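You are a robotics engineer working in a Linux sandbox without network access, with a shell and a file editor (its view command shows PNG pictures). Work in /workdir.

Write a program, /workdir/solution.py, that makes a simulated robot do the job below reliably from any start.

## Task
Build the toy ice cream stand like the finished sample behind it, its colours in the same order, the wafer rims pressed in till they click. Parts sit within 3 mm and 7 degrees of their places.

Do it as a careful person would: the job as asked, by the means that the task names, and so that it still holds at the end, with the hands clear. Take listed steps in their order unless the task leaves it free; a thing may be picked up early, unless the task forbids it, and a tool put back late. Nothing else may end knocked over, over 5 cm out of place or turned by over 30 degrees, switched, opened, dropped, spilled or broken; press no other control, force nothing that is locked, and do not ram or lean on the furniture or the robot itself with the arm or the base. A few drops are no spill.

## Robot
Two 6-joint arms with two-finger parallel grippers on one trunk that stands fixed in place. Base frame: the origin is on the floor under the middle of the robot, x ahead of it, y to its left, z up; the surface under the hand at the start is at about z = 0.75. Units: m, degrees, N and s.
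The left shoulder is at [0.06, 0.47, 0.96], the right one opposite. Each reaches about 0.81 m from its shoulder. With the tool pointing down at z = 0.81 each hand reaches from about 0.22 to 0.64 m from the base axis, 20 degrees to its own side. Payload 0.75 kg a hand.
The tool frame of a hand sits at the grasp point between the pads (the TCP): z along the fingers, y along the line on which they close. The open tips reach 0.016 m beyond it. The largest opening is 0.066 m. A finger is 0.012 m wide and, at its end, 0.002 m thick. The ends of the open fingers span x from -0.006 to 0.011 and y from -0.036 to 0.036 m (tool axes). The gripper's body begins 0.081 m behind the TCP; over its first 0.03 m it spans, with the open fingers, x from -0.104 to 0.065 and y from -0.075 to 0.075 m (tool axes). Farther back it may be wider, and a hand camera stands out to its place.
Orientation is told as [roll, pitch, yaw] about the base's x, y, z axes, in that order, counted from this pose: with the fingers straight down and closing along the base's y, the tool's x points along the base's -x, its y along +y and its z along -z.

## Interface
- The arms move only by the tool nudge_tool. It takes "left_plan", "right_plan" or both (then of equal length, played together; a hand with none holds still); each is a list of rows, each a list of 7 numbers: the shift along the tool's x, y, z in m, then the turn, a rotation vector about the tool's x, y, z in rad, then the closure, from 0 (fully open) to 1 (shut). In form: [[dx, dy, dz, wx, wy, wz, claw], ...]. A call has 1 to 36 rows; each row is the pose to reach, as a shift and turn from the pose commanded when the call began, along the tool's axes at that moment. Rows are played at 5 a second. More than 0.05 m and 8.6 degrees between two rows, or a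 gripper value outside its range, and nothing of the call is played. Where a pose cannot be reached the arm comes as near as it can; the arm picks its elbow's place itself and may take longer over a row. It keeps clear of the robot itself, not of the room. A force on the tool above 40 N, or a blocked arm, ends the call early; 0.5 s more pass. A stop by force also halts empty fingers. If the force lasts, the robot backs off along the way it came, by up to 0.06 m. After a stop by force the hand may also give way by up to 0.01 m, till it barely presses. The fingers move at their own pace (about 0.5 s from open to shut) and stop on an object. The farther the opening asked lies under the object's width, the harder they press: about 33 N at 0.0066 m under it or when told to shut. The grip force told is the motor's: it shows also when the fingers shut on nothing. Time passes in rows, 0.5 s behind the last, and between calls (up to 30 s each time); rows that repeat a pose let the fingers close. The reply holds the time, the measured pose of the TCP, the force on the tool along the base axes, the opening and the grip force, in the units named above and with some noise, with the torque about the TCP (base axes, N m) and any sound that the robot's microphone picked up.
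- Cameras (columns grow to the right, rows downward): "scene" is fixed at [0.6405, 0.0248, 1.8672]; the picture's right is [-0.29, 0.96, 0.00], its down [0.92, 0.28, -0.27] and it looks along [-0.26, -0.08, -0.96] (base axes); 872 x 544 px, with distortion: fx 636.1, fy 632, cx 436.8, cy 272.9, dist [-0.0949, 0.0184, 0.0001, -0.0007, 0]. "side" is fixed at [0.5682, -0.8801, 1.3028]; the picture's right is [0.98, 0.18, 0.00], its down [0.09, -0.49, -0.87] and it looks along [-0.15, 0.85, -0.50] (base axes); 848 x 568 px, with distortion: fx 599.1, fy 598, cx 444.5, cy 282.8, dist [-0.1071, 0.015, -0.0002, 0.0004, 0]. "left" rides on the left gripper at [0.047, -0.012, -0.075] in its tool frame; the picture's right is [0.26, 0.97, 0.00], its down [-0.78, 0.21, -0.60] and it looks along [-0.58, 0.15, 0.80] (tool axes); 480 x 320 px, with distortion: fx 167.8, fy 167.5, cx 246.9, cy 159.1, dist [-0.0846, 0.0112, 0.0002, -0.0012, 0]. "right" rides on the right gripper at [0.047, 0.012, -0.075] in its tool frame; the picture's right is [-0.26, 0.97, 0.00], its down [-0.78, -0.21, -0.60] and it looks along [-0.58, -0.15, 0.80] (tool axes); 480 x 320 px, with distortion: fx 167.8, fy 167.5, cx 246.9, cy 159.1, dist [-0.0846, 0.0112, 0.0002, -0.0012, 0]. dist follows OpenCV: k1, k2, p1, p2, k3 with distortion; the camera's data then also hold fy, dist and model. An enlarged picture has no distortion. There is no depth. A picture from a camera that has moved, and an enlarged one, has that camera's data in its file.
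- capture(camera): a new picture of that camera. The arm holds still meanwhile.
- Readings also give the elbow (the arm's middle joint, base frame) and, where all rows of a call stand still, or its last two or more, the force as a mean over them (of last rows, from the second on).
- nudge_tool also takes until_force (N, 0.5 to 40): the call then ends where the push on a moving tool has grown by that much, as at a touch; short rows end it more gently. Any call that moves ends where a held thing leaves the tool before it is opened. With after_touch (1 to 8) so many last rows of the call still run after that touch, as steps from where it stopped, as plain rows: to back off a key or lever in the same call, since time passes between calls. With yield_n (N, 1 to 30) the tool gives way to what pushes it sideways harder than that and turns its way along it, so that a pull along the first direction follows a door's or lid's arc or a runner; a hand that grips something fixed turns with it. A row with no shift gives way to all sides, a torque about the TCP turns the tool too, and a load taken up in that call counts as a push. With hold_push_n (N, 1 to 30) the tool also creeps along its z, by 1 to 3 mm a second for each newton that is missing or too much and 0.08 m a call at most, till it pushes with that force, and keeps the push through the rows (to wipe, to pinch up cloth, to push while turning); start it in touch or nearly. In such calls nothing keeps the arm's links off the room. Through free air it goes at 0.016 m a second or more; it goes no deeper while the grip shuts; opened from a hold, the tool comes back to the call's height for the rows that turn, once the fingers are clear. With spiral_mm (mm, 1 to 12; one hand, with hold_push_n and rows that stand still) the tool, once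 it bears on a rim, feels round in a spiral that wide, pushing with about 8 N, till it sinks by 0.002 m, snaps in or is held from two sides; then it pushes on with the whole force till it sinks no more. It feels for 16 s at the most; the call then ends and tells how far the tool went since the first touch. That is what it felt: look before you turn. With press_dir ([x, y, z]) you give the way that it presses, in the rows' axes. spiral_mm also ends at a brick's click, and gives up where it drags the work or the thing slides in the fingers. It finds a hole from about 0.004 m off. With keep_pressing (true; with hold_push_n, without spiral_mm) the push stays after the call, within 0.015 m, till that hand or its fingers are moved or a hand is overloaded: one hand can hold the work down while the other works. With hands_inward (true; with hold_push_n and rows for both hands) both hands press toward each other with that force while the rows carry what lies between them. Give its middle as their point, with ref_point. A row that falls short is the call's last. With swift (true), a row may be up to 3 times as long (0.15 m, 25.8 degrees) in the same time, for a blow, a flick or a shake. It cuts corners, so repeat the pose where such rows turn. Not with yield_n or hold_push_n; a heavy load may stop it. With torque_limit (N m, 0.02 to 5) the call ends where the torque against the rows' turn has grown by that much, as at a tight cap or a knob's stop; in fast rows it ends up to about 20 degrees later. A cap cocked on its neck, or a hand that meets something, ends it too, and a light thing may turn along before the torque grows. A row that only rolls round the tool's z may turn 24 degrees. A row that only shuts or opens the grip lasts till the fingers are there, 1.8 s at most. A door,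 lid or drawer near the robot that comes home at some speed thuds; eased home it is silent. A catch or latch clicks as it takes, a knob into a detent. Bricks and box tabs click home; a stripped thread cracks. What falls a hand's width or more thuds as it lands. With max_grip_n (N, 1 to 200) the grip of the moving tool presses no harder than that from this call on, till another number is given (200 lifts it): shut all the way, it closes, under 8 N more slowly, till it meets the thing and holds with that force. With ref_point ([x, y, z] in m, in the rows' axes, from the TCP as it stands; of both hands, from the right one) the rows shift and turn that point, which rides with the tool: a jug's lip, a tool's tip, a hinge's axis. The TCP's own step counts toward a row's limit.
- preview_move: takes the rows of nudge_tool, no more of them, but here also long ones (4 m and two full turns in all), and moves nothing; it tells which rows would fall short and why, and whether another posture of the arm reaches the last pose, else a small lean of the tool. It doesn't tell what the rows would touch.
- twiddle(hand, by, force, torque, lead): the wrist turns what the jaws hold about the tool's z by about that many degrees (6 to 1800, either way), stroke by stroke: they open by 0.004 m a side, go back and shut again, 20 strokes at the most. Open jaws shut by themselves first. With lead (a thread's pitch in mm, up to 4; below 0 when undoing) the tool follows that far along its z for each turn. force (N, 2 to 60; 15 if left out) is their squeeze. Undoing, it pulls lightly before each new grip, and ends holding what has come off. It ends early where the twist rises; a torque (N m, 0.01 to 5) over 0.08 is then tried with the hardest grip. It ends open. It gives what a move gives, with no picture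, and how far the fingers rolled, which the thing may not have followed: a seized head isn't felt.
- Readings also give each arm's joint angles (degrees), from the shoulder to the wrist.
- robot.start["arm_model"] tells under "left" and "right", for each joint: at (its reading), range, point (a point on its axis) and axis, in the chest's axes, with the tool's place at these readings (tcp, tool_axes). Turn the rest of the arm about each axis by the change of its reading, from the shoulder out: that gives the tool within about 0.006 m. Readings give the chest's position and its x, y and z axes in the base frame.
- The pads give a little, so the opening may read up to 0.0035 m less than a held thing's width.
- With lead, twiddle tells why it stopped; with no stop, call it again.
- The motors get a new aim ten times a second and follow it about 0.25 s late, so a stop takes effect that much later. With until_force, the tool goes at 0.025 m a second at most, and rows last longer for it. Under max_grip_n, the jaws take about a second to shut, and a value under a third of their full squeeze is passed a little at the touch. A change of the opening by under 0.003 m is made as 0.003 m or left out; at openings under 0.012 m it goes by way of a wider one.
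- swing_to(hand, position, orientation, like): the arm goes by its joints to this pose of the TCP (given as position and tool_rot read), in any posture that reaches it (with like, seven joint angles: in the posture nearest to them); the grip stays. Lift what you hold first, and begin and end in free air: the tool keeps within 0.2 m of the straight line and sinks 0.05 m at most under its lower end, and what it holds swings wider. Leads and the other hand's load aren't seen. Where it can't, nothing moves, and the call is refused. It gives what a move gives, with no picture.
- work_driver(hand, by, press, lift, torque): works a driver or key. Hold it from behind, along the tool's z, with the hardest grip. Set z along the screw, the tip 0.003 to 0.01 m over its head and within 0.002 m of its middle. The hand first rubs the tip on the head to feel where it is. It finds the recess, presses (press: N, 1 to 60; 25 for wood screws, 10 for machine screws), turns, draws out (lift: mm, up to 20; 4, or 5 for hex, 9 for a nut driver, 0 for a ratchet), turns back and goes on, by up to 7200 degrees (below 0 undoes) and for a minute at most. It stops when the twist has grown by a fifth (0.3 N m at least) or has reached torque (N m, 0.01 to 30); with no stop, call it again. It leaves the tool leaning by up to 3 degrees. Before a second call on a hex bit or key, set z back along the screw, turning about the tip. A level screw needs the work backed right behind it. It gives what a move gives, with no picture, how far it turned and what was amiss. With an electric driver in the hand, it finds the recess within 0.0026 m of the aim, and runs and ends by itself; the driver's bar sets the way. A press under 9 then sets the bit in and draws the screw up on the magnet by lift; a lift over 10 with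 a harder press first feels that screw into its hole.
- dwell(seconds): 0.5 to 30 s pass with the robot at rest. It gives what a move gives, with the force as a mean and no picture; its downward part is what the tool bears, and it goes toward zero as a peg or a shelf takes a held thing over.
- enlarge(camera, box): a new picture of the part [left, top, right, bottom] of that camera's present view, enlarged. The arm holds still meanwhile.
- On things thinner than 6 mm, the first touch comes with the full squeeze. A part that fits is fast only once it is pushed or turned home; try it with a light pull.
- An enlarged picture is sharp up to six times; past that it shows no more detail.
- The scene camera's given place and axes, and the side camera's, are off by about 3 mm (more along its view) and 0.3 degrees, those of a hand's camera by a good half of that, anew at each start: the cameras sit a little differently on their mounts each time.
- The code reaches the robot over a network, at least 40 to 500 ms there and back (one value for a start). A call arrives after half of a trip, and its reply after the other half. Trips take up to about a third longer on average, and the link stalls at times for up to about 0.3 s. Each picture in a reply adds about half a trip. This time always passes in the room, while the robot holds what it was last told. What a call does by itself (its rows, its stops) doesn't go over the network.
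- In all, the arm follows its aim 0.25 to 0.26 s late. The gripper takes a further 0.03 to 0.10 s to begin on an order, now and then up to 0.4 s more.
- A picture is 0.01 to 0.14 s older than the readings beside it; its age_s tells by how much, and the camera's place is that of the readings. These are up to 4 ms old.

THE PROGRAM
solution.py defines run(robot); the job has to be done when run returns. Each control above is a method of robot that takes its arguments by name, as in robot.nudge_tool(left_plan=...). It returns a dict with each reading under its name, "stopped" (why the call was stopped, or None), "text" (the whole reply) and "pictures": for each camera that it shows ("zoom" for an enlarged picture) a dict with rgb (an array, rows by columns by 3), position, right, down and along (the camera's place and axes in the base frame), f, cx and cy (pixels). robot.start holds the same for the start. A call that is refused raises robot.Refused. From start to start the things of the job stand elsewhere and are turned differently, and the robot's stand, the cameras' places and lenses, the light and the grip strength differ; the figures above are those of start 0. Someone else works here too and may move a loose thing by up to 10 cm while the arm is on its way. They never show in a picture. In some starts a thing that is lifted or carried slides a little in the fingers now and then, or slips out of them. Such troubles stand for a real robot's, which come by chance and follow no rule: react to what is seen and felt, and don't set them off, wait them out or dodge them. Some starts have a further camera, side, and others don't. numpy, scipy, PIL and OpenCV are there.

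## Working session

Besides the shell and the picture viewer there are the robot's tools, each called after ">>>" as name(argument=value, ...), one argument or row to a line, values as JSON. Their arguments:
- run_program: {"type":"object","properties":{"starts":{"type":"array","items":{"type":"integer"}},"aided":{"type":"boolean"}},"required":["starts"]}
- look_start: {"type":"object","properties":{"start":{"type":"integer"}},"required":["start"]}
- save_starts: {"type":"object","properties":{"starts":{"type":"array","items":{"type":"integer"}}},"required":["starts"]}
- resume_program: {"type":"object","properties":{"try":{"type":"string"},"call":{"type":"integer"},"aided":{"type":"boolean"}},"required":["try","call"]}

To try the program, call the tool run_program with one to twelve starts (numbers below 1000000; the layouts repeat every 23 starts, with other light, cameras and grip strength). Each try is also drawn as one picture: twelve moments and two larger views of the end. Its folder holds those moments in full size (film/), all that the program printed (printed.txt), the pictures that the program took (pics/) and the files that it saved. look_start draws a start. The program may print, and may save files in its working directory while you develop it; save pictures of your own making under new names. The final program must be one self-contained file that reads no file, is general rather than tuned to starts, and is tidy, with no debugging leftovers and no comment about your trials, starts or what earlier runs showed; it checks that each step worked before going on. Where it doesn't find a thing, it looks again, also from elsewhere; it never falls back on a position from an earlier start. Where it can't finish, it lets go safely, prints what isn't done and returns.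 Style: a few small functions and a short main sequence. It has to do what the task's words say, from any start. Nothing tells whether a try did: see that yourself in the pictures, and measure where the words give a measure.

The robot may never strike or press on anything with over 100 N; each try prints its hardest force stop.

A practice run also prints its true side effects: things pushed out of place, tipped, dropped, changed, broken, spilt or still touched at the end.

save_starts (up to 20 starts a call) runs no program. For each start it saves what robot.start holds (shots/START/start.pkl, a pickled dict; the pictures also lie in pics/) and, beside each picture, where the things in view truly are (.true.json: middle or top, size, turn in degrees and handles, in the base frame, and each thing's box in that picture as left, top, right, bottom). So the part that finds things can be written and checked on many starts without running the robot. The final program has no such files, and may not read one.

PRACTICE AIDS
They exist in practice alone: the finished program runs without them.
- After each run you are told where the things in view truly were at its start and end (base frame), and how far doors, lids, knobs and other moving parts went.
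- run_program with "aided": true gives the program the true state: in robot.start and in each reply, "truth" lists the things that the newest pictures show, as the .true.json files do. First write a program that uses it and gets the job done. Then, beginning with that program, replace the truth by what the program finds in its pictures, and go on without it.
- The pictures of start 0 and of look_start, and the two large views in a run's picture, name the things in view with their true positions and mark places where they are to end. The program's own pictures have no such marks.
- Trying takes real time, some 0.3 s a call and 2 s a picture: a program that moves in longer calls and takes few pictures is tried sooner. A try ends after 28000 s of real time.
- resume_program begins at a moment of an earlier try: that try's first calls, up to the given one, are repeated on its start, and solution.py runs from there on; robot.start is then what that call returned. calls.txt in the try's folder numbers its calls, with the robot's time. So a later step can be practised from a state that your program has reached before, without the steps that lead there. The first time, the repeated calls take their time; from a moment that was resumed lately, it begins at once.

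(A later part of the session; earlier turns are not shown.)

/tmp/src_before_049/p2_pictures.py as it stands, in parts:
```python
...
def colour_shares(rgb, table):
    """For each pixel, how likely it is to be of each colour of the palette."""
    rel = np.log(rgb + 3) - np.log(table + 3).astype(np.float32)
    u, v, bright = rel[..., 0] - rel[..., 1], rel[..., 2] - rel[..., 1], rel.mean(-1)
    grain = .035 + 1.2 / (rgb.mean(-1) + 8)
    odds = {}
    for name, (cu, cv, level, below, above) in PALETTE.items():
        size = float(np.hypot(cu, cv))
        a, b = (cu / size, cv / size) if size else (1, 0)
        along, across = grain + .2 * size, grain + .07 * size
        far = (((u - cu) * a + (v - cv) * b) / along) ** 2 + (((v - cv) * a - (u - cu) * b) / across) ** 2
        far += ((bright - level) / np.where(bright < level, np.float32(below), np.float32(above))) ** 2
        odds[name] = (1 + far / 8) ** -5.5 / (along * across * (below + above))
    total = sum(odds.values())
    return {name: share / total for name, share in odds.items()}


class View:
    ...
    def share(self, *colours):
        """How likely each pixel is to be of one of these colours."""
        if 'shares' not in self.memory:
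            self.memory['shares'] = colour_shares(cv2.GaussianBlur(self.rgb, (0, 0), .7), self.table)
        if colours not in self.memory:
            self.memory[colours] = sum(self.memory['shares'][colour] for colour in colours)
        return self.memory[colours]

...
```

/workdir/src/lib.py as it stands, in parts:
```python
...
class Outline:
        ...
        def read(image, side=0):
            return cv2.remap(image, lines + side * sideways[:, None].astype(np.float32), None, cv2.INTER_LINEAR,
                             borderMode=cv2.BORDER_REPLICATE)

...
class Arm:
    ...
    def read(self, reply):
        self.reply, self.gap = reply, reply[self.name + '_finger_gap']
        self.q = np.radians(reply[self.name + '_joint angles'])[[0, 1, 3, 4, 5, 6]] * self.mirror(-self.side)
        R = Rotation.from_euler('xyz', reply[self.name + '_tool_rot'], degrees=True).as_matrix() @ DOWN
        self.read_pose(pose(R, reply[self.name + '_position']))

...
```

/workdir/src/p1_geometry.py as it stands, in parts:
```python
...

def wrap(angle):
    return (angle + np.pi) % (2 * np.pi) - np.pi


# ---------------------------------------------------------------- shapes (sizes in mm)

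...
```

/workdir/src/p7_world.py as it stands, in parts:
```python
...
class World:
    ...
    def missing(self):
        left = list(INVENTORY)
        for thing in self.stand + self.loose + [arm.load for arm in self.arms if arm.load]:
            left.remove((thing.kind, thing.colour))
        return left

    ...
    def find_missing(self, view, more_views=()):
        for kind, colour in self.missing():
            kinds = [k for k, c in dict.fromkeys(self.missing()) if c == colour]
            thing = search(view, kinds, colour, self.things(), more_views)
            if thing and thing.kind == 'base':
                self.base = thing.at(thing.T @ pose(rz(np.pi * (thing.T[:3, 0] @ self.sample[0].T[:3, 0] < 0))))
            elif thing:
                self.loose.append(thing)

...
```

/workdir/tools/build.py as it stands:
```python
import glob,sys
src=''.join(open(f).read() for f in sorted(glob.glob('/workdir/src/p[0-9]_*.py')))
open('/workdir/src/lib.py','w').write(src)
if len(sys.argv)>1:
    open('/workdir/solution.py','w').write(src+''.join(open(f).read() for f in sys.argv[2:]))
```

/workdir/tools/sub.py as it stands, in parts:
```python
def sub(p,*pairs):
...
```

```bash
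cd /workdir && python tools/build.py x dev/hooks.py && python - <<'E'
import ast,re
src=open('src/lib.py').read()
t=ast.parse(src)
defs=[]
for n in ast.walk(t):
    if isinstance(n,(ast.FunctionDef,ast.ClassDef)): defs.append(n.name)
for n in t.body:
    if isinstance(n,ast.Assign):
        for x in ast.walk(n.targets[0]):
            if isinstance(x,ast.Name): defs.append(x.id)
    if isinstance(n,(ast.Import,ast.ImportFrom)):
        for a in n.names: defs.append(a.asname or a.name)
used={}
for n in ast.walk(t):
    if isinstance(n,ast.Name) and isinstance(n.ctx,ast.Load): used[n.id]=1
    if isinstance(n,ast.Attribute) and isinstance(n.ctx,ast.Load): used[n.attr]=1
print([d for d in defs if d not in used])
# stored attributes never loaded
print({n.attr for n in ast.walk(t) if isinstance(n,ast.Attribute) and isinstance(n.ctx,ast.Store) and n.attr not in used})
# unused locals / args
for f in ast.walk(t):
    if isinstance(f,ast.FunctionDef):
        st={x.id for x in ast.walk(f) if isinstance(x,ast.Name) and isinstance(x.ctx,ast.Store)}|{a.arg for a in f.args.args}
        ld={x.id for x in ast.walk(f) if isinstance(x,ast.Name) and isinstance(x.ctx,ast.Load)}
        u=st-ld-{'_','self'}
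        if u: print(f.name,u)
print(max(len(l) for l in src.split('\n')))
E
cat tools/t_mem.py; cat tools/t_begin.py; cat tools/off.py
```

```text
['wrap', 'run', '__init__', '__init__', '__init__', '__init__', '__init__', '__init__', '__init__', '__init__', '__init__', '__init__', '__init__']
set()
find_missing {'kind'}
146
exec(open('tools/off.py').read())
import glob,time,resource,tracemalloc
world=load('runs/061_start109/survey0248.pkl')[0]
print([ (t.kind,t.middle*1000) for t in world.loose if t.kind=='deck'], world.missing())
for R in (np.eye(3),rx(np.pi)):
    deck=Thing('deck',resting('deck',rz(-91*DEG)@R,np.array([.589,-.025]))); world.loose=[t for t in world.loose if t.kind!='deck']+[deck]
    tracemalloc.start(); t=time.time()
    m=next(filter(None,moves(world,0)),None)
    print(m and (m[0].kind,m[2].figures),time.time()-t,tracemalloc.get_traced_memory()[1]/1e6,resource.getrusage(0).ru_maxrss/1e3); tracemalloc.stop()
exec(open('/workdir/tools/off.py').read())
import time
K={'stand base':'base','cone deck':'deck','stand pillar':'pillar','wafer cone':'cone','wafer rim':'rim','ice cream scoop':'scoop','wooden cone stand':'rack','peg board':'board'}
class Fake:
        s.d=pickle.load(open(path,'rb')); s.start=s.d['start']; s.start['pictures'].setdefault('scene',s.d['scene']); s.h={h:[x for x in s.d['hand'] if x[0]==h] for h in SIDES}; s.i={h:0 for h in SIDES}
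    def capture(s,camera):
        if camera=='scene': return {'pictures':{'scene':s.d['scene']}}
        x=s.h[camera][s.i[camera]%8]; s.i[camera]+=1; [a for a in s.world.arms if a.name==camera][0].q=x[1]
        return {'pictures':{camera:x[3]}}
    def enlarge(s,camera,box):
        p=s.d['scene']; v=View(p); W,H=v.size
        c=cv2.undistortPoints(((np.reshape(box,(2,1,2))-v.centre)/v.focal).astype(float),np.eye(3),v.dist)[:,0]
        f=min(W/abs(c[1,0]-c[0,0]),H/abs(c[1,1]-c[0,1])); m=c.mean(0); cx,cy=W/2-m[0]*f,H/2-m[1]*f
        X,Y=np.meshgrid((np.arange(W)-cx)/f,(np.arange(H)-cy)/f); P=apply(v.T,np.stack([X,Y,np.ones_like(X)],-1))
        out=cv2.remap(p['rgb'],v.project(P).astype(np.float32),None,cv2.INTER_CUBIC)
        for t in s.d['tiles']:
            u=np.stack([X*t['f']+t['cx'],Y*t['f']+t['cy']],-1).astype(np.float32); ok=((u>1)&(u<np.array(t['rgb'].shape[1::-1])-2)).all(-1)
            if ok.any(): out[ok]=cv2.remap(t['rgb'],u,None,cv2.INTER_CUBIC)[ok]
        return {'pictures':{'zoom':dict(rgb=out,position=p['position'],right=p['right'],down=p['down'],along=p['along'],f=f,cx=cx,cy=cy)}}
def _f(s,path): s.q=path[-1]
Arm.follow=_f; Arm.grip=lambda s,g:None
def one(path):
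    t0=time.time(); r=Fake(path); w=r.world=World(r); w.begin(); truth=r.d['truth']
    mine=w.loose+[w.base]*bool(w.base); pairs=[]
    for t in mine:
        c=[x for x in truth if K.get(x['name'])==t.kind]
        if c: pairs.append((t,min(c,key=lambda x:norm(t.middle-x['centre']))))
    good=[(t,x) for t,x in pairs if t.kind!='cone' and norm(t.middle-x['centre'])<.012]
    k=np.polyfit([x['centre'][0]+1j*x['centre'][1] for t,x in good],[t.middle[0]+1j*t.middle[1] for t,x in good],1); out=[]; es=[]
    for t,x in pairs:
        z=np.polyval(k,x['centre'][0]+1j*x['centre'][1]); e=(t.middle-[z.real,z.imag,x['centre'][2]])*1000; dt=tilt_of(t.T)/DEG-x.get('tilt',0); es.append(norm(e))
        if norm(e)>2 or abs(dt)>4: out.append(f'{t.kind}{e}t{x.get("tilt",0)}{dt:+.0f}')
    w.camera.robot=None; w.view.memory={}
    for a in w.arms: a.robot=None
    pickle.dump(([(t.kind,t.T,t.colour) for t in w.sample],(w.base.kind,w.base.T),[(t.kind,t.T,t.colour) for t in w.loose],[a.errors for a in w.arms],w.flavours,w.clutter),open('/workdir/v/begin%d.pkl'%(int(re.findall(r'start(\d+)',path)[0])%23),'wb'))
    return path.split('/')[-2]+' %.0fs scale %.2f%% med %.1f '%(time.time()-t0,(abs(k[0])-1)*100,np.median(es))+' '.join(f[:2] for f in w.flavours.values())+f' missing {w.missing()} '+' '.join(out)
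if __name__=='__main__':
    from multiprocessing import Pool
    cv2.setNumThreads(1)
    fs=[f for a in (sys.argv[1:] or ['0[1-9]?_']) for f in sorted(glob.glob(f'/workdir/runs/{a}*/data.pkl'))]
    for x in Pool(2).imap(one,fs): print(x,flush=True)
"""offline helpers: exec lib+hooks, load states and pictures of a run"""
import sys,glob,json,os,re
import numpy as np,cv2
os.system('python /workdir/tools/build.py')
exec(open('/workdir/src/lib.py').read()); 
_src=open('/workdir/dev/hooks.py').read()
import pickle
np.set_printoptions(precision=1,suppress=True,linewidth=200)
class _S: pass
SPY=_S()
class _U(pickle.Unpickler):
    def persistent_load(s,p): return SPY if p[0]=='spy' else globals()[p[1]] if p[0]=='cls' else SHAPES[p[1]]
def _vs(s,d): s.__dict__.update(d); s.rgb=s.rgb.astype(np.float32)
View.__setstate__=_vs
def load(path): return _U(open(path,'rb')).load()
def pics(run):
    calls=[int(l.split()[0]) for l in open(run+'/calls.txt') if l.split()[-1] in('capture','enlarge')]
    fs=sorted(glob.glob(run+'/pics/*.png'),key=lambda f:int(os.path.basename(f).split('_')[0]))[4:]
    fs=[f for f in fs if not os.path.basename(f).startswith('000')]
    return dict(zip(calls,fs))
def picture(f):
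    d=json.load(open(f[:-3]+'json')); d['rgb']=cv2.imread(f)[...,::-1]; return d
```

```bash
cd /workdir && export OMP_NUM_THREADS=1 OPENBLAS_NUM_THREADS=1 && python - <<'E'
import sys; sys.path.insert(0,'tools')
from sub import sub
sub('src/p2_pictures.py',
 ('"""For each pixel, how likely it is to be of each colour of the palette."""','"""For each pixel, how likely it is to be of each colour of the palette, from 0 to 255."""'),
 ("    return {name: share / total for name, share in odds.items()}","    return {name: np.round(255 * share / total).astype(np.uint8) for name, share in odds.items()}"),
 ("self.memory[colours] = sum(self.memory['shares'][colour] for colour in colours)","self.memory[colours] = sum(self.memory['shares'][colour] / np.float32(255) for colour in colours)"))
sub('src/p1_geometry.py',("""def wrap(angle):
    return (angle + np.pi) % (2 * np.pi) - np.pi


""",""))
sub('src/p7_world.py',("        for kind, colour in self.missing():\n            kinds","        for _, colour in self.missing():\n            kinds"))
E
grep -n "wrap(" dev/*.py tools/*.py | grep -v _wrap | head; timeout 500 python tools/t_mem2.py | uniq
```

```text
(104.096, 105.784)
(136.576, 136.368)
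find_body (143.916, 143.808) (229.064, 262.088)
find_missing (229.064, 262.088) (218.476, 299.696)
look_around (240.712, 314.544) (269.384, 314.544)
first_errors (269.384, 314.544) (334.776, 334.6)
first_errors (334.776, 334.6) (390.148, 389.896)
adjust (390.148, 389.896) (549.468, 552.524)
read_flavours (549.468, 552.524) (549.468, 552.524)
find_missing (549.468, 552.524) (572.736, 572.588)
find_missing (572.736, 572.588) (572.736, 572.588)
find_clutter (572.736, 572.588) (572.8, 572.716)
{'shares': {dtype('uint8')}, ('brown', 'pale brown'): dtype('float32')} 6
```

```bash
cd /workdir && python tools/build.py x dev/hooks.py
```

```text
(no output)
```

>>> run_program(
  starts=[114,115,116,117,118],
  aided=true,
)

```text
start 114: the program ran to its end; ended at 1009 s after 606 calls; force stops 0; side effects: none; picture: runs/063_start114/film.png
truly, at the start (base frame, m): stand base middle [0.442, 0.029, 0.758], turned -92.0 degrees; cone deck middle [0.312, 0.042, 0.755], turned 101.0 degrees; stand pillar middle [0.396, -0.204, 0.79], turned 72.0 degrees; stand pillar middle [0.529, -0.035, 0.79], turned -16.0 degrees; wafer cone middle [0.32, 0.437, 0.762], turned 52.0 degrees; ice cream scoop middle [0.288, -0.141, 0.776], turned 8.0 degrees; wafer cone middle [0.452, 0.186, 0.762], turned -118.0 degrees; ice cream scoop middle [0.576, 0.13, 0.776], turned -113.0 degrees; wafer cone middle [0.43, 0.498, 0.762], turned -132.0 degrees; ice cream scoop middle [0.292, -0.29, 0.776], turned 88.0 degrees; wafer rim middle [0.445, 0.445, 0.758], turned -100.0 degrees; wafer rim middle [0.335, 0.325, 0.758], turned -113.0 degrees; wafer rim middle [0.415, 0.307, 0.758], turned -81.0 degrees; wooden cone stand middle [0.537, 0.35, 0.783], turned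 -90.0 degrees; peg board middle [0.537, -0.25, 0.759], turned -90.0 degrees
truly, at the end (base frame, m): stand base middle [0.442, 0.029, 0.758], turned -92.0 degrees; cone deck middle [0.443, 0.028, 0.823], turned -92.0 degrees; stand pillar middle [0.438, -0.08, 0.794], turned 28.0 degrees; stand pillar middle [0.446, 0.136, 0.794], turned -32.0 degrees; wafer cone middle [0.445, 0.096, 0.811], turned 148.0 degrees; ice cream scoop middle [0.445, 0.096, 0.867], turned 70.0 degrees; wafer cone middle [0.44, -0.04, 0.811], turned 88.0 degrees; ice cream scoop middle [0.443, 0.028, 0.867], turned -119.0 degrees; wafer cone middle [0.443, 0.028, 0.811], turned -32.0 degrees; ice cream scoop middle [0.441, -0.04, 0.867], turned 95.0 degrees; wafer rim middle [0.445, 0.096, 0.846], turned 148.0 degrees; wafer rim middle [0.44, -0.04, 0.846], turned 27.0 degrees; wafer rim middle [0.443, 0.028, 0.846], turned -152.0 degrees; crocodile tail middle [0.324, -0.6, 0.77], turned -94.0 degrees; crocodile back middle [0.427, -0.59, 0.768], turned -88.0 degrees; wheel axle middle [0.307, -0.79, 0.772], turned -86.0 degrees
Trying again: the left arm was stopped: stopped in row 1 (left hand): the held thing left the tool; the commanded pose is now the measured one
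Trying again: the scoop is not where it was
The stand is built.
END calls 606 clock 1007.6 cpu 141 MB 543

start 115: the program ran to its end; ended at 1164 s after 633 calls; force stops 0; side effects: none; picture: runs/063_start115/film.png
truly, at the start (base frame, m): stand base middle [0.456, 0.017, 0.758], turned -91.0 degrees; cone deck middle [0.304, 0.002, 0.755], turned -100.0 degrees; stand pillar middle [0.291, -0.254, 0.79], turned -143.0 degrees; stand pillar middle [0.566, -0.04, 0.79], turned 23.0 degrees; wafer cone middle [0.455, 0.174, 0.762], turned -136.0 degrees; ice cream scoop middle [0.624, -0.232, 0.776], turned 83.0 degrees; wafer cone middle [0.317, 0.335, 0.762], turned -141.0 degrees; ice cream scoop middle [0.385, -0.234, 0.776], turned 8.0 degrees; wafer cone middle [0.417, 0.389, 0.762], turned -21.0 degrees; ice cream scoop middle [0.598, -0.411, 0.776], turned -85.0 degrees; wafer rim middle [0.376, 0.404, 0.758], turned -98.0 degrees; wafer rim middle [0.381, 0.318, 0.758], turned -85.0 degrees; wafer rim middle [0.348, 0.232, 0.758], turned -69.0 degrees; peg board middle [0.487, -0.3, 0.759], turned -90.0 degrees; wooden cone stand middle [0.491, 0.317, 0.783], turned -91.0 degrees; approved sample middle [0.702, 0.0, 0.846], turned -90.0 degrees
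truly, at the end (base frame, m): stand base middle [0.458, 0.017, 0.758], turned -91.0 degrees; cone deck middle [0.459, 0.017, 0.823], turned -91.0 degrees; stand pillar middle [0.456, -0.091, 0.794], turned -31.0 degrees; stand pillar middle [0.461, 0.125, 0.794], turned 89.0 degrees; wafer cone middle [0.459, 0.017, 0.811], turned 29.0 degrees; ice cream scoop middle [0.46, 0.085, 0.867], turned 148.0 degrees; wafer cone middle [0.457, -0.051, 0.811], turned -151.0 degrees; ice cream scoop middle [0.459, 0.018, 0.867], turned -108.0 degrees; wafer cone middle [0.46, 0.085, 0.811], turned -31.0 degrees; ice cream scoop middle [0.458, -0.051, 0.867], turned -40.0 degrees; wafer rim middle [0.46, 0.085, 0.846], turned 29.0 degrees; wafer rim middle [0.459, 0.017, 0.846], turned -150.0 degrees; wafer rim middle [0.457, -0.051, 0.846], turned -150.0 degrees; crocodile tail middle [0.274, -0.65, 0.77], turned -94.0 degrees; crocodile back middle [0.377, -0.64, 0.768], turned -88.0 degrees; end cap middle [0.408, 0.735, 0.76], turned -90.0 degrees
Trying again: the scoop is not where it was
The stand is built.
END calls 633 clock 1161.6 cpu 155 MB 551

start 116: the program ran to its end; ended at 1248 s after 660 calls; force stops 0; side effects: none; picture: runs/063_start116/film.png
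truly, at the start (base frame, m): stand base middle [0.507, 0.05, 0.758], turned -90.0 degrees; cone deck middle [0.371, 0.115, 0.755], turned -72.0 degrees; stand pillar middle [0.457, -0.188, 0.79], turned 106.0 degrees; stand pillar middle [0.613, -0.308, 0.79], turned 63.0 degrees; wafer cone middle [0.335, 0.372, 0.767], turned -31.0 degrees; ice cream scoop middle [0.314, -0.137, 0.776], turned 117.0 degrees; wafer cone middle [0.348, 0.166, 0.772], turned -65.0 degrees; ice cream scoop middle [0.635, -0.064, 0.776], turned 22.0 degrees; wafer cone middle [0.552, 0.302, 0.779], turned 84.0 degrees; ice cream scoop middle [0.617, 0.107, 0.776], turned -142.0 degrees; wafer rim middle [0.397, 0.395, 0.758], turned -125.0 degrees; wafer rim middle [0.35, 0.317, 0.758], turned -115.0 degrees; wafer rim middle [0.521, 0.318, 0.759], turned -84.0 degrees; peg board middle [0.537, -0.25, 0.759], turned -90.0 degrees; wooden cone stand middle [0.647, 0.375, 0.783], turned -103.0 degrees
truly, at the end (base frame, m): stand base middle [0.506, 0.049, 0.758], turned -90.0 degrees; cone deck middle [0.507, 0.049, 0.823], turned 90.0 degrees; stand pillar middle [0.507, 0.157, 0.794], turned 30.0 degrees; stand pillar middle [0.506, -0.059, 0.794], turned 90.0 degrees; wafer cone middle [0.507, 0.117, 0.811], turned 30.0 degrees; ice cream scoop middle [0.507, 0.118, 0.867], turned 160.0 degrees; wafer cone middle [0.507, -0.019, 0.811], turned 90.0 degrees; ice cream scoop middle [0.507, 0.049, 0.867], turned -14.0 degrees; wafer cone middle [0.507, 0.049, 0.811], turned -90.0 degrees; ice cream scoop middle [0.508, -0.018, 0.866], turned 168.0 degrees; wafer rim middle [0.507, 0.117, 0.846], turned 150.0 degrees; wafer rim middle [0.507, 0.049, 0.846], turned 150.0 degrees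; wafer rim middle [0.507, -0.019, 0.846], turned -150.0 degrees; crocodile tail middle [0.324, -0.6, 0.77], turned -94.0 degrees; crocodile back middle [0.427, -0.59, 0.768], turned -88.0 degrees; wheel axle middle [0.307, -0.79, 0.772], turned -86.0 degrees
The stand is built.
END calls 660 clock 1245.6 cpu 133 MB 542

start 117: the program ran to its end; ended at 1367 s after 697 calls; force stops 0; side effects: none; picture: runs/063_start117/film.png
truly, at the start (base frame, m): stand base middle [0.527, -0.072, 0.758], turned -81.0 degrees; cone deck middle [0.322, -0.122, 0.755], turned -66.0 degrees; stand pillar middle [0.709, -0.233, 0.79], turned 97.0 degrees; stand pillar middle [0.438, -0.272, 0.79], turned 161.0 degrees; wafer cone middle [0.335, 0.218, 0.762], turned 5.0 degrees; ice cream scoop middle [0.617, -0.316, 0.776], turned -10.0 degrees; wafer cone middle [0.385, -0.038, 0.762], turned -175.0 degrees; ice cream scoop middle [0.292, -0.385, 0.776], turned 99.0 degrees; wafer cone middle [0.522, 0.179, 0.762], turned 31.0 degrees; ice cream scoop middle [0.64, -0.445, 0.776], turned -110.0 degrees; wafer rim middle [0.394, 0.343, 0.758], turned -90.0 degrees; wafer rim middle [0.504, 0.285, 0.758], turned -104.0 degrees; wafer rim middle [0.486, 0.155, 0.758], turned -71.0 degrees; wooden cone stand middle [0.598, 0.238, 0.783], turned -91.0 degrees; peg board middle [0.537, -0.35, 0.759], turned -90.0 degrees
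truly, at the end (base frame, m): stand base middle [0.527, -0.073, 0.758], turned -82.0 degrees; cone deck middle [0.528, -0.072, 0.823], turned -82.0 degrees; stand pillar middle [0.512, 0.034, 0.794], turned 158.0 degrees; stand pillar middle [0.543, -0.179, 0.794], turned -142.0 degrees; wafer cone middle [0.518, -0.005, 0.811], turned -142.0 degrees; ice cream scoop middle [0.519, -0.005, 0.867], turned 37.0 degrees; wafer cone middle [0.528, -0.072, 0.811], turned 38.0 degrees; ice cream scoop middle [0.528, -0.072, 0.867], turned -89.0 degrees; wafer cone middle [0.537, -0.14, 0.811], turned 38.0 degrees; ice cream scoop middle [0.538, -0.14, 0.867], turned -77.0 degrees; wafer rim middle [0.518, -0.005, 0.846], turned 157.0 degrees; wafer rim middle [0.528, -0.072, 0.846], turned -142.0 degrees; wafer rim middle [0.537, -0.14, 0.846], turned 38.0 degrees; crocodile tail middle [0.324, -0.7, 0.77], turned -94.0 degrees; crocodile back middle [0.427, -0.69, 0.768], turned -88.0 degrees; end cap middle [0.458, 0.685, 0.76], turned -90.0 degrees
Trying again: the pillar does not go in
The stand is built.
END calls 697 clock 1364.7 cpu 148 MB 540

start 118: the program ran to its end; ended at 1391 s after 750 calls; force stops 0; side effects: none; picture: runs/063_start118/film.png
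truly, at the start (base frame, m): stand base middle [0.541, 0.011, 0.758], turned -88.0 degrees; cone deck middle [0.385, 0.068, 0.755], turned -90.0 degrees; stand pillar middle [0.281, -0.047, 0.79], turned -171.0 degrees; stand pillar middle [0.448, -0.114, 0.79], turned -5.0 degrees; wafer cone middle [0.352, 0.369, 0.762], turned -105.0 degrees; ice cream scoop middle [0.649, -0.156, 0.776], turned 76.0 degrees; wafer cone middle [0.624, 0.252, 0.762], turned 173.0 degrees; ice cream scoop middle [0.431, -0.319, 0.776], turned -15.0 degrees; wafer cone middle [0.456, 0.145, 0.762], turned 11.0 degrees; ice cream scoop middle [0.345, -0.167, 0.776], turned -80.0 degrees; wafer rim middle [0.29, 0.41, 0.758], turned -125.0 degrees; wafer rim middle [0.433, 0.352, 0.758], turned -80.0 degrees; wafer rim middle [0.405, 0.243, 0.758], turned -67.0 degrees; wooden cone stand middle [0.537, 0.35, 0.783], turned -90.0 degrees; peg board middle [0.537, -0.25, 0.759], turned -90.0 degrees
truly, at the end (base frame, m): stand base middle [0.539, 0.011, 0.758], turned -88.0 degrees; cone deck middle [0.54, 0.011, 0.823], turned -88.0 degrees; stand pillar middle [0.536, 0.119, 0.794], turned 92.0 degrees; stand pillar middle [0.544, -0.097, 0.794], turned -88.0 degrees; wafer cone middle [0.538, 0.079, 0.811], turned -28.0 degrees; ice cream scoop middle [0.538, 0.079, 0.867], turned 42.0 degrees; wafer cone middle [0.543, -0.057, 0.811], turned 32.0 degrees; ice cream scoop middle [0.54, 0.012, 0.867], turned 44.0 degrees; wafer cone middle [0.54, 0.011, 0.811], turned -148.0 degrees; ice cream scoop middle [0.543, -0.056, 0.867], turned -52.0 degrees; wafer rim middle [0.538, 0.079, 0.846], turned 32.0 degrees; wafer rim middle [0.54, 0.011, 0.846], turned -147.0 degrees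; wafer rim middle [0.543, -0.057, 0.846], turned 152.0 degrees; crocodile tail middle [0.324, -0.6, 0.77], turned -94.0 degrees; crocodile back middle [0.427, -0.59, 0.768], turned -88.0 degrees; wheel axle middle [0.307, -0.79, 0.772], turned -86.0 degrees
The stand is built.
END calls 750 clock 1389.5 cpu 127 MB 554
```

```bash
cd /workdir; cat tools/lg.sh; grep -n "Trying" runs/063_start117/log.txt; sed -n 1,110p runs/063_start117/log.txt | cut -c1-190
```

```text
#!/bin/bash
# lg.sh RUNGLOB : brief log
for r in /workdir/runs/$1*; do echo "== $r"; grep -E "PICK|DROP|Trying|BAD|stopped in|survey new: \[\(|missing \[\(|Error|propped.*->|SHOVE|^A " $r/log.txt | sed -E 's/ cpu=[0-9]+//; s/ q \[.*//; s/ t=[0-9]+//; s/ +/ /g; s/ w [0-9.]+//' | cut -c1-${2:-140}; grep TRUE $r/log.txt | tail -1; done
64:Trying again: the pillar does not go in
begin errors:
   #67 survey new: [] missing []
      TRUE base [0.527, -0.072, 0.758] -81.0
#67 t=134 cpu=49 PICK pillar red [ 715.3 -225.5  790. ] tilt 0 right usual [ 0 48  0  0  9 30] w 23.8 tool 30 q [ 18.5  64.5  37.1   8.8  49.9 153.1]
   #71 refit pillar [-0.   0.1  0. ][-0.  -0.   0.3] share 0.87   ERR[-0.1 -0.2  0. ] 0.0 1.1
   #73 refit pillar [ 0. -0. -0.][-0. -0. -0.] share 0.97   ERR[-0.1 -0.2 -0. ] 0.0 1.1
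   #76 shut (7,) 23.5
   #77 shut (200,) 22.8
   #79 in_hand gap 22.8/23.8 [-0.2  0.7  0.2][0.8 0.5 0.4] share 0.93  ERR[-0.4  0.4  0.2] 0.9 -0.3
#79 PUT base [516.3  42.1 753.9]
   #84 in_hand gap 22.8/23.8 [-0.9 -0.1 -0. ][-0.  -1.2 -0. ] share 0.93  ERR[-2.1 -0.5  1.3] -2.3 -0.2 !!
   #84 refit base [ 0.3 -0.  -0. ][-0. -0.  0.] share 1.00   ERR[ 0.4  0.2 -0.2] 0.0 -0.3
   #84 lower q [  51.8   57.7   43.2  -12.9   50.  -165.3] tool 29
      #85 at [ 0.4  2.8 12.5][11.  -4.1 -0.4] F [ 5.2  8.1 -2.2]
      #86 at [ 0.5  2.6 13.7][10.9 -4.1 -0.1] F [ 0.3 -0.6 -3. ]
      #87 at [ 2.4  3.9 16.9][11.1 -4.3 -0.1] F [-0.9 -2.6 -3.1]
      #88 at [ 2.1  5.5 14.3][11.5 -4.6  0.4] F [1.7 1.6 1.8]
      #89 at [-1.6  1.  11.5][11.5 -4.4  0.4] F [5.2 8.  0.3]
      #90 at [ 0.   1.5 12.2][ 4.1 -1.7  0.3] F [-5.1 -7.7  5.8]
   #91 in_hand gap 22.8/23.8 [ 0.   0.  -0.1][-0.  0.  0.] share 0.93  ERR[-1.4 -1.3  1.3] -4.7 0.0 !!
   #91 refit base [-0.1 -0.2 -0. ][-0. -0.  0.] share 0.97   ERR[ 0.3 -0.  -0.2] 0.0 -0.2
   sits_at False [-0.6 -0.9 12.4][ 4.  -1.7  0.3]
   #96 in_hand gap 22.8/23.8 [-0.  -0.   0.1][-0.   0.1 -0. ] share 0.93  ERR[-1.4 -1.   0.9] -5.7 -0.0 !!
   #96 refit base [-0.1  0.  -0. ][-0. -0. -0.] share 0.94   ERR[ 0.2  0.  -0.2] 0.0 -0.3
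   #96 lower q [  51.9   56.7   45.   -13.3   47.4 -164.9] tool 31
      #97 at [ 4.4 -0.4 12.7][  1.5 -11.2  -0. ] F [ 6.3  7.8 -1.9]
      #98 at [ 5.7 -1.5 14.3][  1.3 -11.8   0.2] F [ 6.8  8.7 -4.8]
      #99 at [ 4.9 -0.4 16.4][  1.6 -11.7  -0.1] F [ 6.1  9.1 -3. ]
      #100 at [ 4.4  0.6 17.1][  1.9 -11.8  -0.1] F [ 5.3  7.8 -3.6]
      #101 at [ 5.5  1.3 16.6][  2.3 -12.1  -0.3] F [-0.4 -0.4  3.6]
      #102 at [ 1.  -1.5 11.8][  2.  -12.1  -0.2] F [ 5.6  8.  -1. ]
      #103 at [ 0.7 -0.1 12.3][ 1.  -4.2 -0.4] F [-7.5 -9.5  4.4]
   #104 in_hand gap 22.8/23.8 [-0. -0. -0.][ 0.  -0.1 -0. ] share 0.93  ERR[-1.6 -1.5  0.3] -4.8 0.4 !!
   #104 refit base [ 0.1  0.1 -0. ][-0.  -0.   0.1] share 1.00   ERR[ 0.3  0.1 -0.2] 0.0 -0.2
   sits_at False [-2.3  0.5 12.4][ 0.9 -4.1 -0.5]
   #109 in_hand gap 22.8/23.8 [-0. -0. -0.][-0.  -0.1  0. ] share 0.93  ERR[-1.6 -0.8  0.9] -4.7 -0.2 !!
   #109 refit base [ 0.1  0.  -0. ][-0. -0. -0.] share 0.97   ERR[ 0.4  0.1 -0.2] 0.0 -0.2
   #109 lower q [  52.    56.6   45.1  -13.5   47.7 -164.5] tool 31
      #110 at [ 1.   5.9 12.9][11.  -3.9  0. ] F [ 6.5  8.  -3. ]
      #111 at [ 1.1  4.9 14.8][11.3 -4.1  0.1] F [ 7.9  8.1 -3. ]
      #112 at [ 0.9  3.3 14.2][10.8 -4.2  0.2] F [ 4.9  5.  -3.5]
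      #113 at [ 2.4  3.1 16.9][11.1 -4.4 -0.4] F [ 3.2  2.6 -4. ]
      #114 at [ 0.5  3.8 16.7][11.  -3.9  0. ] F [ 0.   1.5 -4. ]
      #115 at [ 2.2  5.9 17.2][11.6 -4.5  0.2] F [ 0.  -1.4  1.5]
      #116 at [-2.6 -0.2 11.5][11.3 -3.9  0.3] F [ 4.9  7.7 -0.8]
      #117 at [-1.  -0.1 12. ][ 3.8 -1.6  0.2] F [-5.7 -7.1  3.9]
   #118 in_hand gap 22.8/23.8 [-0.   0.   0.1][ 0.   0.2 -0. ] share 0.93  ERR[-2.3 -1.4  1.1] -4.7 -0.0 !!
   #118 refit base [ 0.   0.1 -0. ][-0. -0. -0.] share 1.00   ERR[ 0.4  0.2 -0.2] 0.0 -0.3
   sits_at False [-1.6 -2.2 12.1][ 3.9 -1.8  0.3]
   #123 in_hand gap 22.8/23.8 [ 0.  -0.  -0.1][-0.  -0.1  0. ] share 0.93  ERR[-1.4 -0.8  1.1] -4.8 -0.4 !!
   #123 refit base [ 0.1 -0.1 -0. ][-0. -0. -0.] share 0.94   ERR[ 0.5  0.  -0.2] 0.0 -0.3
   #123 lower q [  52.    56.8   44.9  -13.4   47.7 -164.4] tool 31
      #124 at [ 4.   0.3 12.8][  1.7 -11.4   0.2] F [ 5.6  7.5 -2.5]
      #125 at [ 4.  -0.8 13.1][  1.3 -11.6  -0.1] F [ 5.9  6.5 -2.8]
      #126 at [ 4.5 -1.  13.9][  1.3 -11.8  -0.1] F [ 3.6  5.6 -2.7]
      #127 at [ 5.1  1.8 18.4][  2.1 -12.2   0.2] F [ 5.6  9.6 -3.3]
      #128 at [ 4.2  1.4 18. ][  2.1 -11.8  -0. ] F [-0.8 -2.8 -2.8]
      #129 at [ 4.5  1.5 16.8][  2.2 -11.7  -0.5] F [-0.6 -2.2  1.7]
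      #130 at [-0.5 -0.9 11.9][  1.9 -11.6  -0.5] F [ 5.8  7.9 -1.8]
      #131 at [-0.4  0.9 12.6][ 1.1 -4.  -0.3] F [-6.3 -8.3  2.9]
   #132 in_hand gap 22.8/23.8 [-0.   0.   0.1][0.  0.1 0. ] share 0.93  ERR[-2.2 -0.7  0.5] -4.9 -0.5 !!
   #132 refit base [-0.2  0.  -0. ][-0. -0.  0.] share 0.97   ERR[ 0.4  0.1 -0.2] 0.0 -0.2
   sits_at False [-3.   1.2 12.6][ 1.2 -3.9 -0.3]
Trying again: the pillar does not go in
   #140 lower q [13.8 38.1 81.2 -6.8 90.7 -7. ] tool 31
      #141 at [ 0.6  1.5 18.1][ 0.4 -0.2 -0.2] F [0.9 0.7 1.5]
      #142 at [-0.9  0.9 18.7][ 0.1  0.4 -0.2] F [-3.  -2.   0.5]
      #143 at [ 0.1  0.9 16.6][ 0.2 -0.1 -0.2] F [ 7.5  1.5 -1.9]
      #144 at [-0.6  0.9  0.9][ 0.2 -0.1 -0.2] F [-0.2 -0.3  5.5]
      above pillar False 0.00
      above pillar False 0.00
   #190 survey new: [('pillar', [444.0, -392.0, 790.0], 0)] missing []
      TRUE base [0.527, -0.072, 0.758] -81.0
#190 t=418 cpu=57 PICK pillar red [ 443.6 -391.6  790. ] tilt 0 right usual [  0  48   0   0   9 -30] w 23.8 tool 30 q [   2.5   35.1   94.6   15.9   73.5 -148.7]
   #194 refit pillar [-0.1 -0.1 -0.1][-0.  -0.   0.1] share 1.00   ERR[-0.4 -0.6 -0.1] 0.0 1.1
   #196 refit pillar [ 0.1  0.1 -0.1][-0.  -0.   0.1] share 0.92   ERR[-0.3 -0.5 -0.2] 0.0 1.1
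      settle [ 1.8 -1.1  1.9][-0.1 -0.1 -0.2] [ 1.2 -0.6  0.7][-0.1 -0.1 -0.2] [ 0.4 -0.   0.8][-0.   0.1 -0.1]
   #200 shut (7,) 23.5
   #201 shut (200,) 22.8
   #203 in_hand gap 22.8/23.8 [-1.5  0.7  0.4][-0.2 -0.9 -0.3] share 1.00  ERR[-0.9  0.  -0.1] 0.4 1.1
#203 PUT base [516.3  42.  753.8]
   #208 in_hand gap 22.8/23.8 [ 0.5 -0.   1.4][ 0.1 -0.7  0.1] share 1.00  ERR[0.  0.9 0.5] 0.6 0.4
   #208 refit base [-0.2  0.5  0. ][-0.   0.  -0.1] share 0.80   ERR[ 0.1  0.6 -0.2] 0.0 -0.3
   #208 lower q [ 51.3  57.8  42.4 -11.1  50.9  14.3] tool 29
      #209 at [0.7 1.5 8.7][10.4 -3.7 -0.4] F [ 7.   9.1 -4.8]
      #210 at [ 1.6  2.4 14.2][10.9 -4.3 -0. ] F [ 6.4  8.  -3.4]
      #211 at [-0.1  3.2 15.5][11.1 -4.   0.3] F [ 0.9  1.6 -3.1]
      #212 at [ 2.1  3.8 17.9][11.2 -4.4  0.2] F [-1.8 -1.9 -1. ]
      #213 at [ 3.5  4.  15.7][11.2 -4.8  0.2] F [-2.3 -2.8  1.9]
      #214 at [ 0.2  0.7 10.8][11.3 -4.6  0. ] F [ 6.7  9.3 -2.7]
      #215 at [-0.6 -0.4  8.5][ 3.8 -1.3 -0.1] F [-5.7 -7.2  0.8]
      #216 at [-0.3 -0.3  1. ][-0.1 -0.1 -0.1] F [ -8.6 -11.1   2.4]
   #217 in_hand gap 22.8/23.8 [ 0.3  0.  -0.1][0.1 0.7 0.3] share 0.97  ERR[-0.1  0.5  0. ] 0.8 -0.6
   #217 refit base [-0.3 -1.1 -0. ][-0.  -0.   0.3] share 0.55   ERR[-0.2  0.5 -0.2] 0.0 -0.0
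   sits_at True [1.  0.4 0.3][-0.5  0.6 -0.6]
   #223 refit pillar [0.5 0.6 0.1][ 0.6 -0.4 -0. ] share 1.00   ERR[0.1 0.7 0.1] 0.2 -0.6
   #223 refit base [ 0.4  0.5 -0. ][-0.   0.  -0.3] share 0.76   ERR[-0.8 -0.1 -0.2] 0.0 -0.3
   sits_at True [0.3 0.  0.4][ 0.1  0.2 -0.3]
      above pillar True 1.00
   #225 survey new: [] missing []
      TRUE base [0.528, -0.072, 0.758] -81.0 pi(-107,-0,44;0,0)
#225 t=478 cpu=60 PICK pillar red [ 444.2 -265.4  790. ] tilt 0 right usual [  0  48   0   0   9 -10] w 23.8 tool 10 q [ 28.5  24.1 109.7  -0.6  35.7 -16.3]
   #230 refit pillar [-0.1  0.3  0. ][-0.  -0.   0.4] share 1.00   ERR[-0.3 -0.   0. ] 0.0 -0.2
   #232 refit pillar [0. 0. 0.][-0.  -0.  -0.3] share 1.00   ERR[-0.3 -0.   0. ] 0.0 -0.5
      settle [-0.6 -0.9  1.5][-0.1  0.2  0.3] [1.7 0.5 1.2][ 0.2 -0.5  0.2] [-0.   0.   0.4][ 0.1 -0.   0.1]
   #236 shut (7,) 23.5
   #237 shut (200,) 22.8
   #239 in_hand gap 24.0/23.8 [-0.   0.7  0.3][ 0.2 -0.  -0. ] share 1.00  ERR[ 0.4  1.1 -0.1] -0.4 -0.0
#239 PUT base [ 549.7 -171.5  753.8]
   #242 in_hand gap 22.8/23.8 [-0. -0. -0.][-0.1 -0.  -0.2] share 1.00  ERR[-0.2  0.3 -0.2] 0.4 0.3
```

```bash
cd /workdir && for s in 114 115; do echo == $s; grep -n -B12 -A14 "Trying" runs/063_start$s/log.txt | cut -c1-200; done | head -110
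```

```text
== 114
206-   #336 refit rim [-0.2 -0.3  0. ][ 0. -0. -0.] share 0.86   ERR[ 0.2 -0.4  0.6] 0.0 -0.2
207-   #338 refit rim [ 0.  -0.1  0.1][ 0. -0.  0.] share 0.92   ERR[ 0.2 -0.5  0.6] 0.0 -0.2
208-   #341 shut (7,) 50.5
209-   #342 shut (200,) 49.9
210-   #344 in_hand gap 49.9/50.9 [-1.1  0.2 -0.1][ 0.4  0.2 -0.2] share 1.00  ERR[0.3 0.4 0.1] 0.2 0.5
211-#344 PUT base [447.8  91.8 837.2]
212-   #350 in_hand gap 49.9/50.9 [0.1 0.  8.5][ 0.3 -0.4  0.3] share 0.95 FAR ERR[-0.6 -0.4  0.2] -0.6 -0.4
213-   #350 refit deck [ 0.8 -0.  -0. ][-0.  -0.  -0.2] share 0.97   ERR[-0.8 -0.5  0.1] 0.0 -0.3
214-   #350 lower q [ -41.7   37.2   68.4   -5.4   70.3 -125.1] tool 10
215-      #351 at [ 2.   0.2 14. ][-0.1 -0.3  0.3] F [ 0.7 -1.   2.2]
216-      #352 {} stopped in row 1 (left hand): the held thing left the tool; the commanded pose is now the measured one stopped in row 1 (left hand): the held thing left the tool; the commanded pose 
217-      #352 at [ 0.6  2.1 11. ][0.3 0.2 0.1] F [ 1.  -1.2  0.7]
218:Trying again: the left arm was stopped: stopped in row 1 (left hand): the held thing left the tool; the commanded pose is now the measured one
219-      above rim True 0.99
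220-   #358 survey new: [('rim', [450.0, 91.0, 846.0], 1)] missing []
221-      TRUE base [0.442, 0.029, 0.758] -92.0 de(0,0,73;0,0) pi(108,-0,44;0,0) pi(-108,-1,44;0,0) co(-68,-0,61;0,0) co(68,0,61;0,0) co(0,0,61;0,0) ri(-68,-0,98;0,0) ri(68,0,96;-1,0)
222-#358 t=582 cpu=96 PICK rim tan [449.5  91.3 846.1] tilt 1 left usual [ 0.  12.7  0.   0.   5.   0. ] w 50.9 tool 1 q [ -45.1   43.9   60.5    3.9   77.6 -131.7]
223-      settle [-4.4 -3.3  0.4][-0.3  0.1 -0.8] [ 2.5  2.4 -0.4][ 0.1 -0.2  0.5] [ 0.7  0.2 -0.3][ 0.1 -0.1  0.3]
224-   #364 refit rim [-1.  -0.4  2.1][-0.5  0.4 -0. ] share 0.90   ERR[-0.5 -0.3  0.4] 0.5 -0.1
225-   #366 refit rim [ 0. -0. -0.][-0.3 -0.1 -0.1] share 0.95   ERR[-0.5 -0.3  0.4] 0.3 -0.2
226-   sits_at True [-0.2 -0.8  2.5][ 0.2 -0.1  0.1]
227-      above rim True 1.00
228-   #371 survey new: [] missing []
229-      TRUE base [0.442, 0.029, 0.758] -92.0 de(0,0,73;0,0) pi(108,-0,44;0,0) pi(-108,-1,44;0,0) co(-68,-0,61;0,0) co(68,0,61;0,0) co(0,0,61;0,0) ri(-68,-0,98;0,0) ri(68,0,96;-1,0)
230-#371 PRESS -1
231-      #373 tip [-1.6 -2.4 49.2] tool 0 F [-6.4  6.4 -1. ]
232-   #374 refit deck [1.1 0.  0. ][-0.  -0.  -0.1] share 0.95   ERR[0.1 0.5 0.3] 0.0 -0.4
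--
318-      #489 at [ 0.2 -0.1  1.9][-0.3 -0.2  0.3] F [ 0.9 -1.   7.2]
319-   #490 in_hand gap 45.3/48.5 [ 0.1 -0.  -0.1][0.  0.5 0.1] share 0.88  ERR[1.1 0.8 0.3] -0.6 -
320-   #490 refit deck [ 0.6 -0.5  0. ][-0.  0. -0.] share 0.92   ERR[ 0.3 -0.7  0.6] 0.0 -0.5
321-   sits_at True [0.3 1.3 1.3][ 0.2 -0.4  0.2]
322-   #497 refit scoop [-2.6 -1.1 -1.3][-0.4  2.7 -0. ] share 0.80   ERR[-0.2 -0.1 -1. ] 2.4 -
323-   #497 refit deck [-0.4  0.4  0. ][ 0.  -0.   0.3] share 0.92   ERR[-0.1 -0.3  0.6] 0.0 -0.2
324-   sits_at True [-0.5 -0.4 -0.1][  2.4   1.7 119.8]
325-      above scoop True 0.75
326-   #499 survey new: [] missing []
327-      TRUE base [0.442, 0.029, 0.758] -92.0 de(1,1,73;0,0) pi(109,-0,44;0,0) pi(-107,0,44;0,0) co(-67,1,61;0,0) sc(-67,1,117;-18,0) co(69,0,61;0,0) sc(1,1,117;-27,0) co(1,1,61;0,0) ri(-67,1,96;0,0
328-#499 t=796 cpu=119 PICK scoop purple [ 295.5 -295.1  775.8] tilt 0 right usual [  0  26   0   0   7 -10] w 48.5 tool 10 q [  37.1   18.3  126.2    1.8   44.4 -166.3]
329-   #504 refit scoop [ 0.  0. -0.][-0.  0. -0.] share 0.10 FAR BAD ERR[16.6 35.4  1. ] -163.0 - !!
330:Trying again: the scoop is not where it was
331-      above scoop False 0.00
332-   #549 survey new: [('scoop', [278.0, -331.0, 776.0], 164)] missing []
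333-      TRUE base [0.442, 0.029, 0.758] -92.0 de(1,1,73;0,0) pi(109,-0,44;0,0) pi(-107,0,44;0,0) co(-67,1,61;0,0) sc(-67,1,117;-18,0) co(69,0,61;0,0) sc(1,1,117;-27,0) co(1,1,61;0,0) ri(-67,1,96;0,0
334-#549 t=906 cpu=130 PICK scoop purple [ 278.3 -331.4  775.8] tilt 164 right usual [  0  26   0   0   7 140] w 48.5 tool 26 q [ 35.4  23.8 121.3  -3.   60.  166.4]
335-   #553 refit scoop [-0.   0.2  0.1][ 0.4  0.1 -0.8] share 0.89   ERR[-0.6 -0.5  1.2] 1.0 -
336-   #555 refit scoop [-0.   0.   0.1][0.2 0.1 0.2] share 0.91   ERR[-0.7 -0.4  1.3] 0.8 -
337-      settle [0.1 2.1 2.6][-0.1  0.  -0.2] [-1.   1.1 -0.7][-0.2  0.1 -0.2] [-0.8  0.7 -0.9][-0.   0.2  0.5]
338-   #559 shut (7,) 45.9
339-   #560 shut (200,) 45.3
340-   #562 in_hand gap 45.3/48.5 [ 0.1 -0.1 -0.1][-0.1  0.6  0.1] share 0.98  ERR[-1.4  0.2  0.3] 0.2 -
341-#562 PUT None [ 289.5 -184.1  784.6]
342-   #565 in_hand gap 45.0/48.5 [-0.4  0.1  0.6][0.1 0.1 0. ] share 0.96  ERR[-0.5  0.5 -0.1] -0.1 -
343-   #565 lower q [ 55.3  32.5  96.7  -8.8  77.4 -40.5] tool 28
344-      #566 at [ 0.8  2.  19.1][ 0.3 -0.1  0.4] F [0.5 0.1 2.1]
== 115
295-      #463 tip [ 4.2 -9.2 26.6] tool 10 F [-0.1 -1.6  2. ]
296-      #464 tip [ 3.4 -7.3 24.3] tool 10 F [ 4.4 -5.8 -0.2]
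297-      #465 tip [ 4.3 -5.7 18.9] tool 10 F [ 2.4 -1.9 10.2]
298-      #466 tip [ 4.1 -5.7 18.7] tool 10 F [ 3.3 -0.8 16.7]
299-      #467 {} None heard: snap
300-      #467 tip [ 3.7 -5.6 18. ] tool 10 F [-3.1  4.6 19.8]
301-      #468 tip [ 3.8 -5.6 17.8] tool 10 F [ 1.8 -1.4  8. ]
302-      #469 tip [ 3.3 -4.7 42.1] tool 9 F [ 0.9 -1.1 -2.8]
303-   #473 survey new: [] missing []
304-      TRUE base [0.458, 0.017, 0.758] -91.0 de(1,1,73;0,0) pi(109,-1,44;0,0) pi(-107,1,44;0,0) co(1,1,61;0,0) co(69,0,61;0,0) co(-67,1,61;0,0) ri(-67,1,96;0,0) ri(1,1,96;1,0) ri(69,0,96;1,0)
305-#473 t=863 cpu=126 PICK scoop pink [ 628.6 -233.3  775.8] tilt 0 right usual [  0  26   0   0   7 -40] w 48.0 tool 40 q [ 11.2  56.5  60.8  47.2  55.4 -87.1]
306-   #478 refit scoop [0. 0. 0.][ 0. -0. -0.] share 0.00  BAD ERR[ 24.1 -56.1   1.9] -117.0 - !!
307:Trying again: the scoop is not where it was
308-      above scoop False 0.00
309-   #522 survey new: [('scoop', [605.0, -177.0, 774.0], 117)] missing []
310-      TRUE base [0.458, 0.017, 0.758] -91.0 de(1,1,73;0,0) pi(109,-1,44;0,0) pi(-107,1,44;0,0) co(1,1,61;0,0) co(69,0,61;0,0) co(-67,1,61;0,0) ri(-67,1,96;0,0) ri(1,1,96;1,0) ri(69,0,96;1,0)
311-#522 t=972 cpu=137 PICK scoop pink [ 605.  -176.5  774.3] tilt 117 right usual [ 0 26  0  0  7 70] w 48.5 tool 53 q [  13.8   58.5   64.8   66.7   56.4 -134.2]
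312-   #526 refit scoop [ 0.  -0.1  0.1][ 0.2  0.  -0. ] share 0.64   ERR[ 0.4 -0.4  0.4] 1.0 -
313-   #528 refit scoop [-0.1 -0.  -0.1][ 0.  -0.3 -0. ] share 0.56   ERR[ 0.4 -0.4  0.4] 0.9 -
314-   #531 shut (7,) 45.9
315-   #532 shut (200,) 45.5
316-   #534 in_hand gap 45.5/48.5 [0.3 0.3 1.3][-0.2  0.1  0.1] share 0.37  ERR[0.8 1.3 1.3] 0.8 -
317-#534 PUT base [465.   82.4 839.9]
318-   #538 in_hand gap 45.5/48.5 [ 0.8  0.9 -0.5][ 0.  -0.7  0.7] share 0.84  ERR[-0.9 -0.3  0.5] -1.3 -
319-   #538 refit deck [-0.9  0.1  0. ][-0.  -0.  -0.1] share 0.97   ERR[-0.4 -0.2  0.4] 0.0 -0.3
320-   #538 lower q [  62.7   46.2   74.6 -101.    34.9  -60.2] tool 70
321-      #539 at [ 2.3 -0.6 19.5][ 0.1 -0.1 -0.1] F [-0.1 -2.5  1.4]
```

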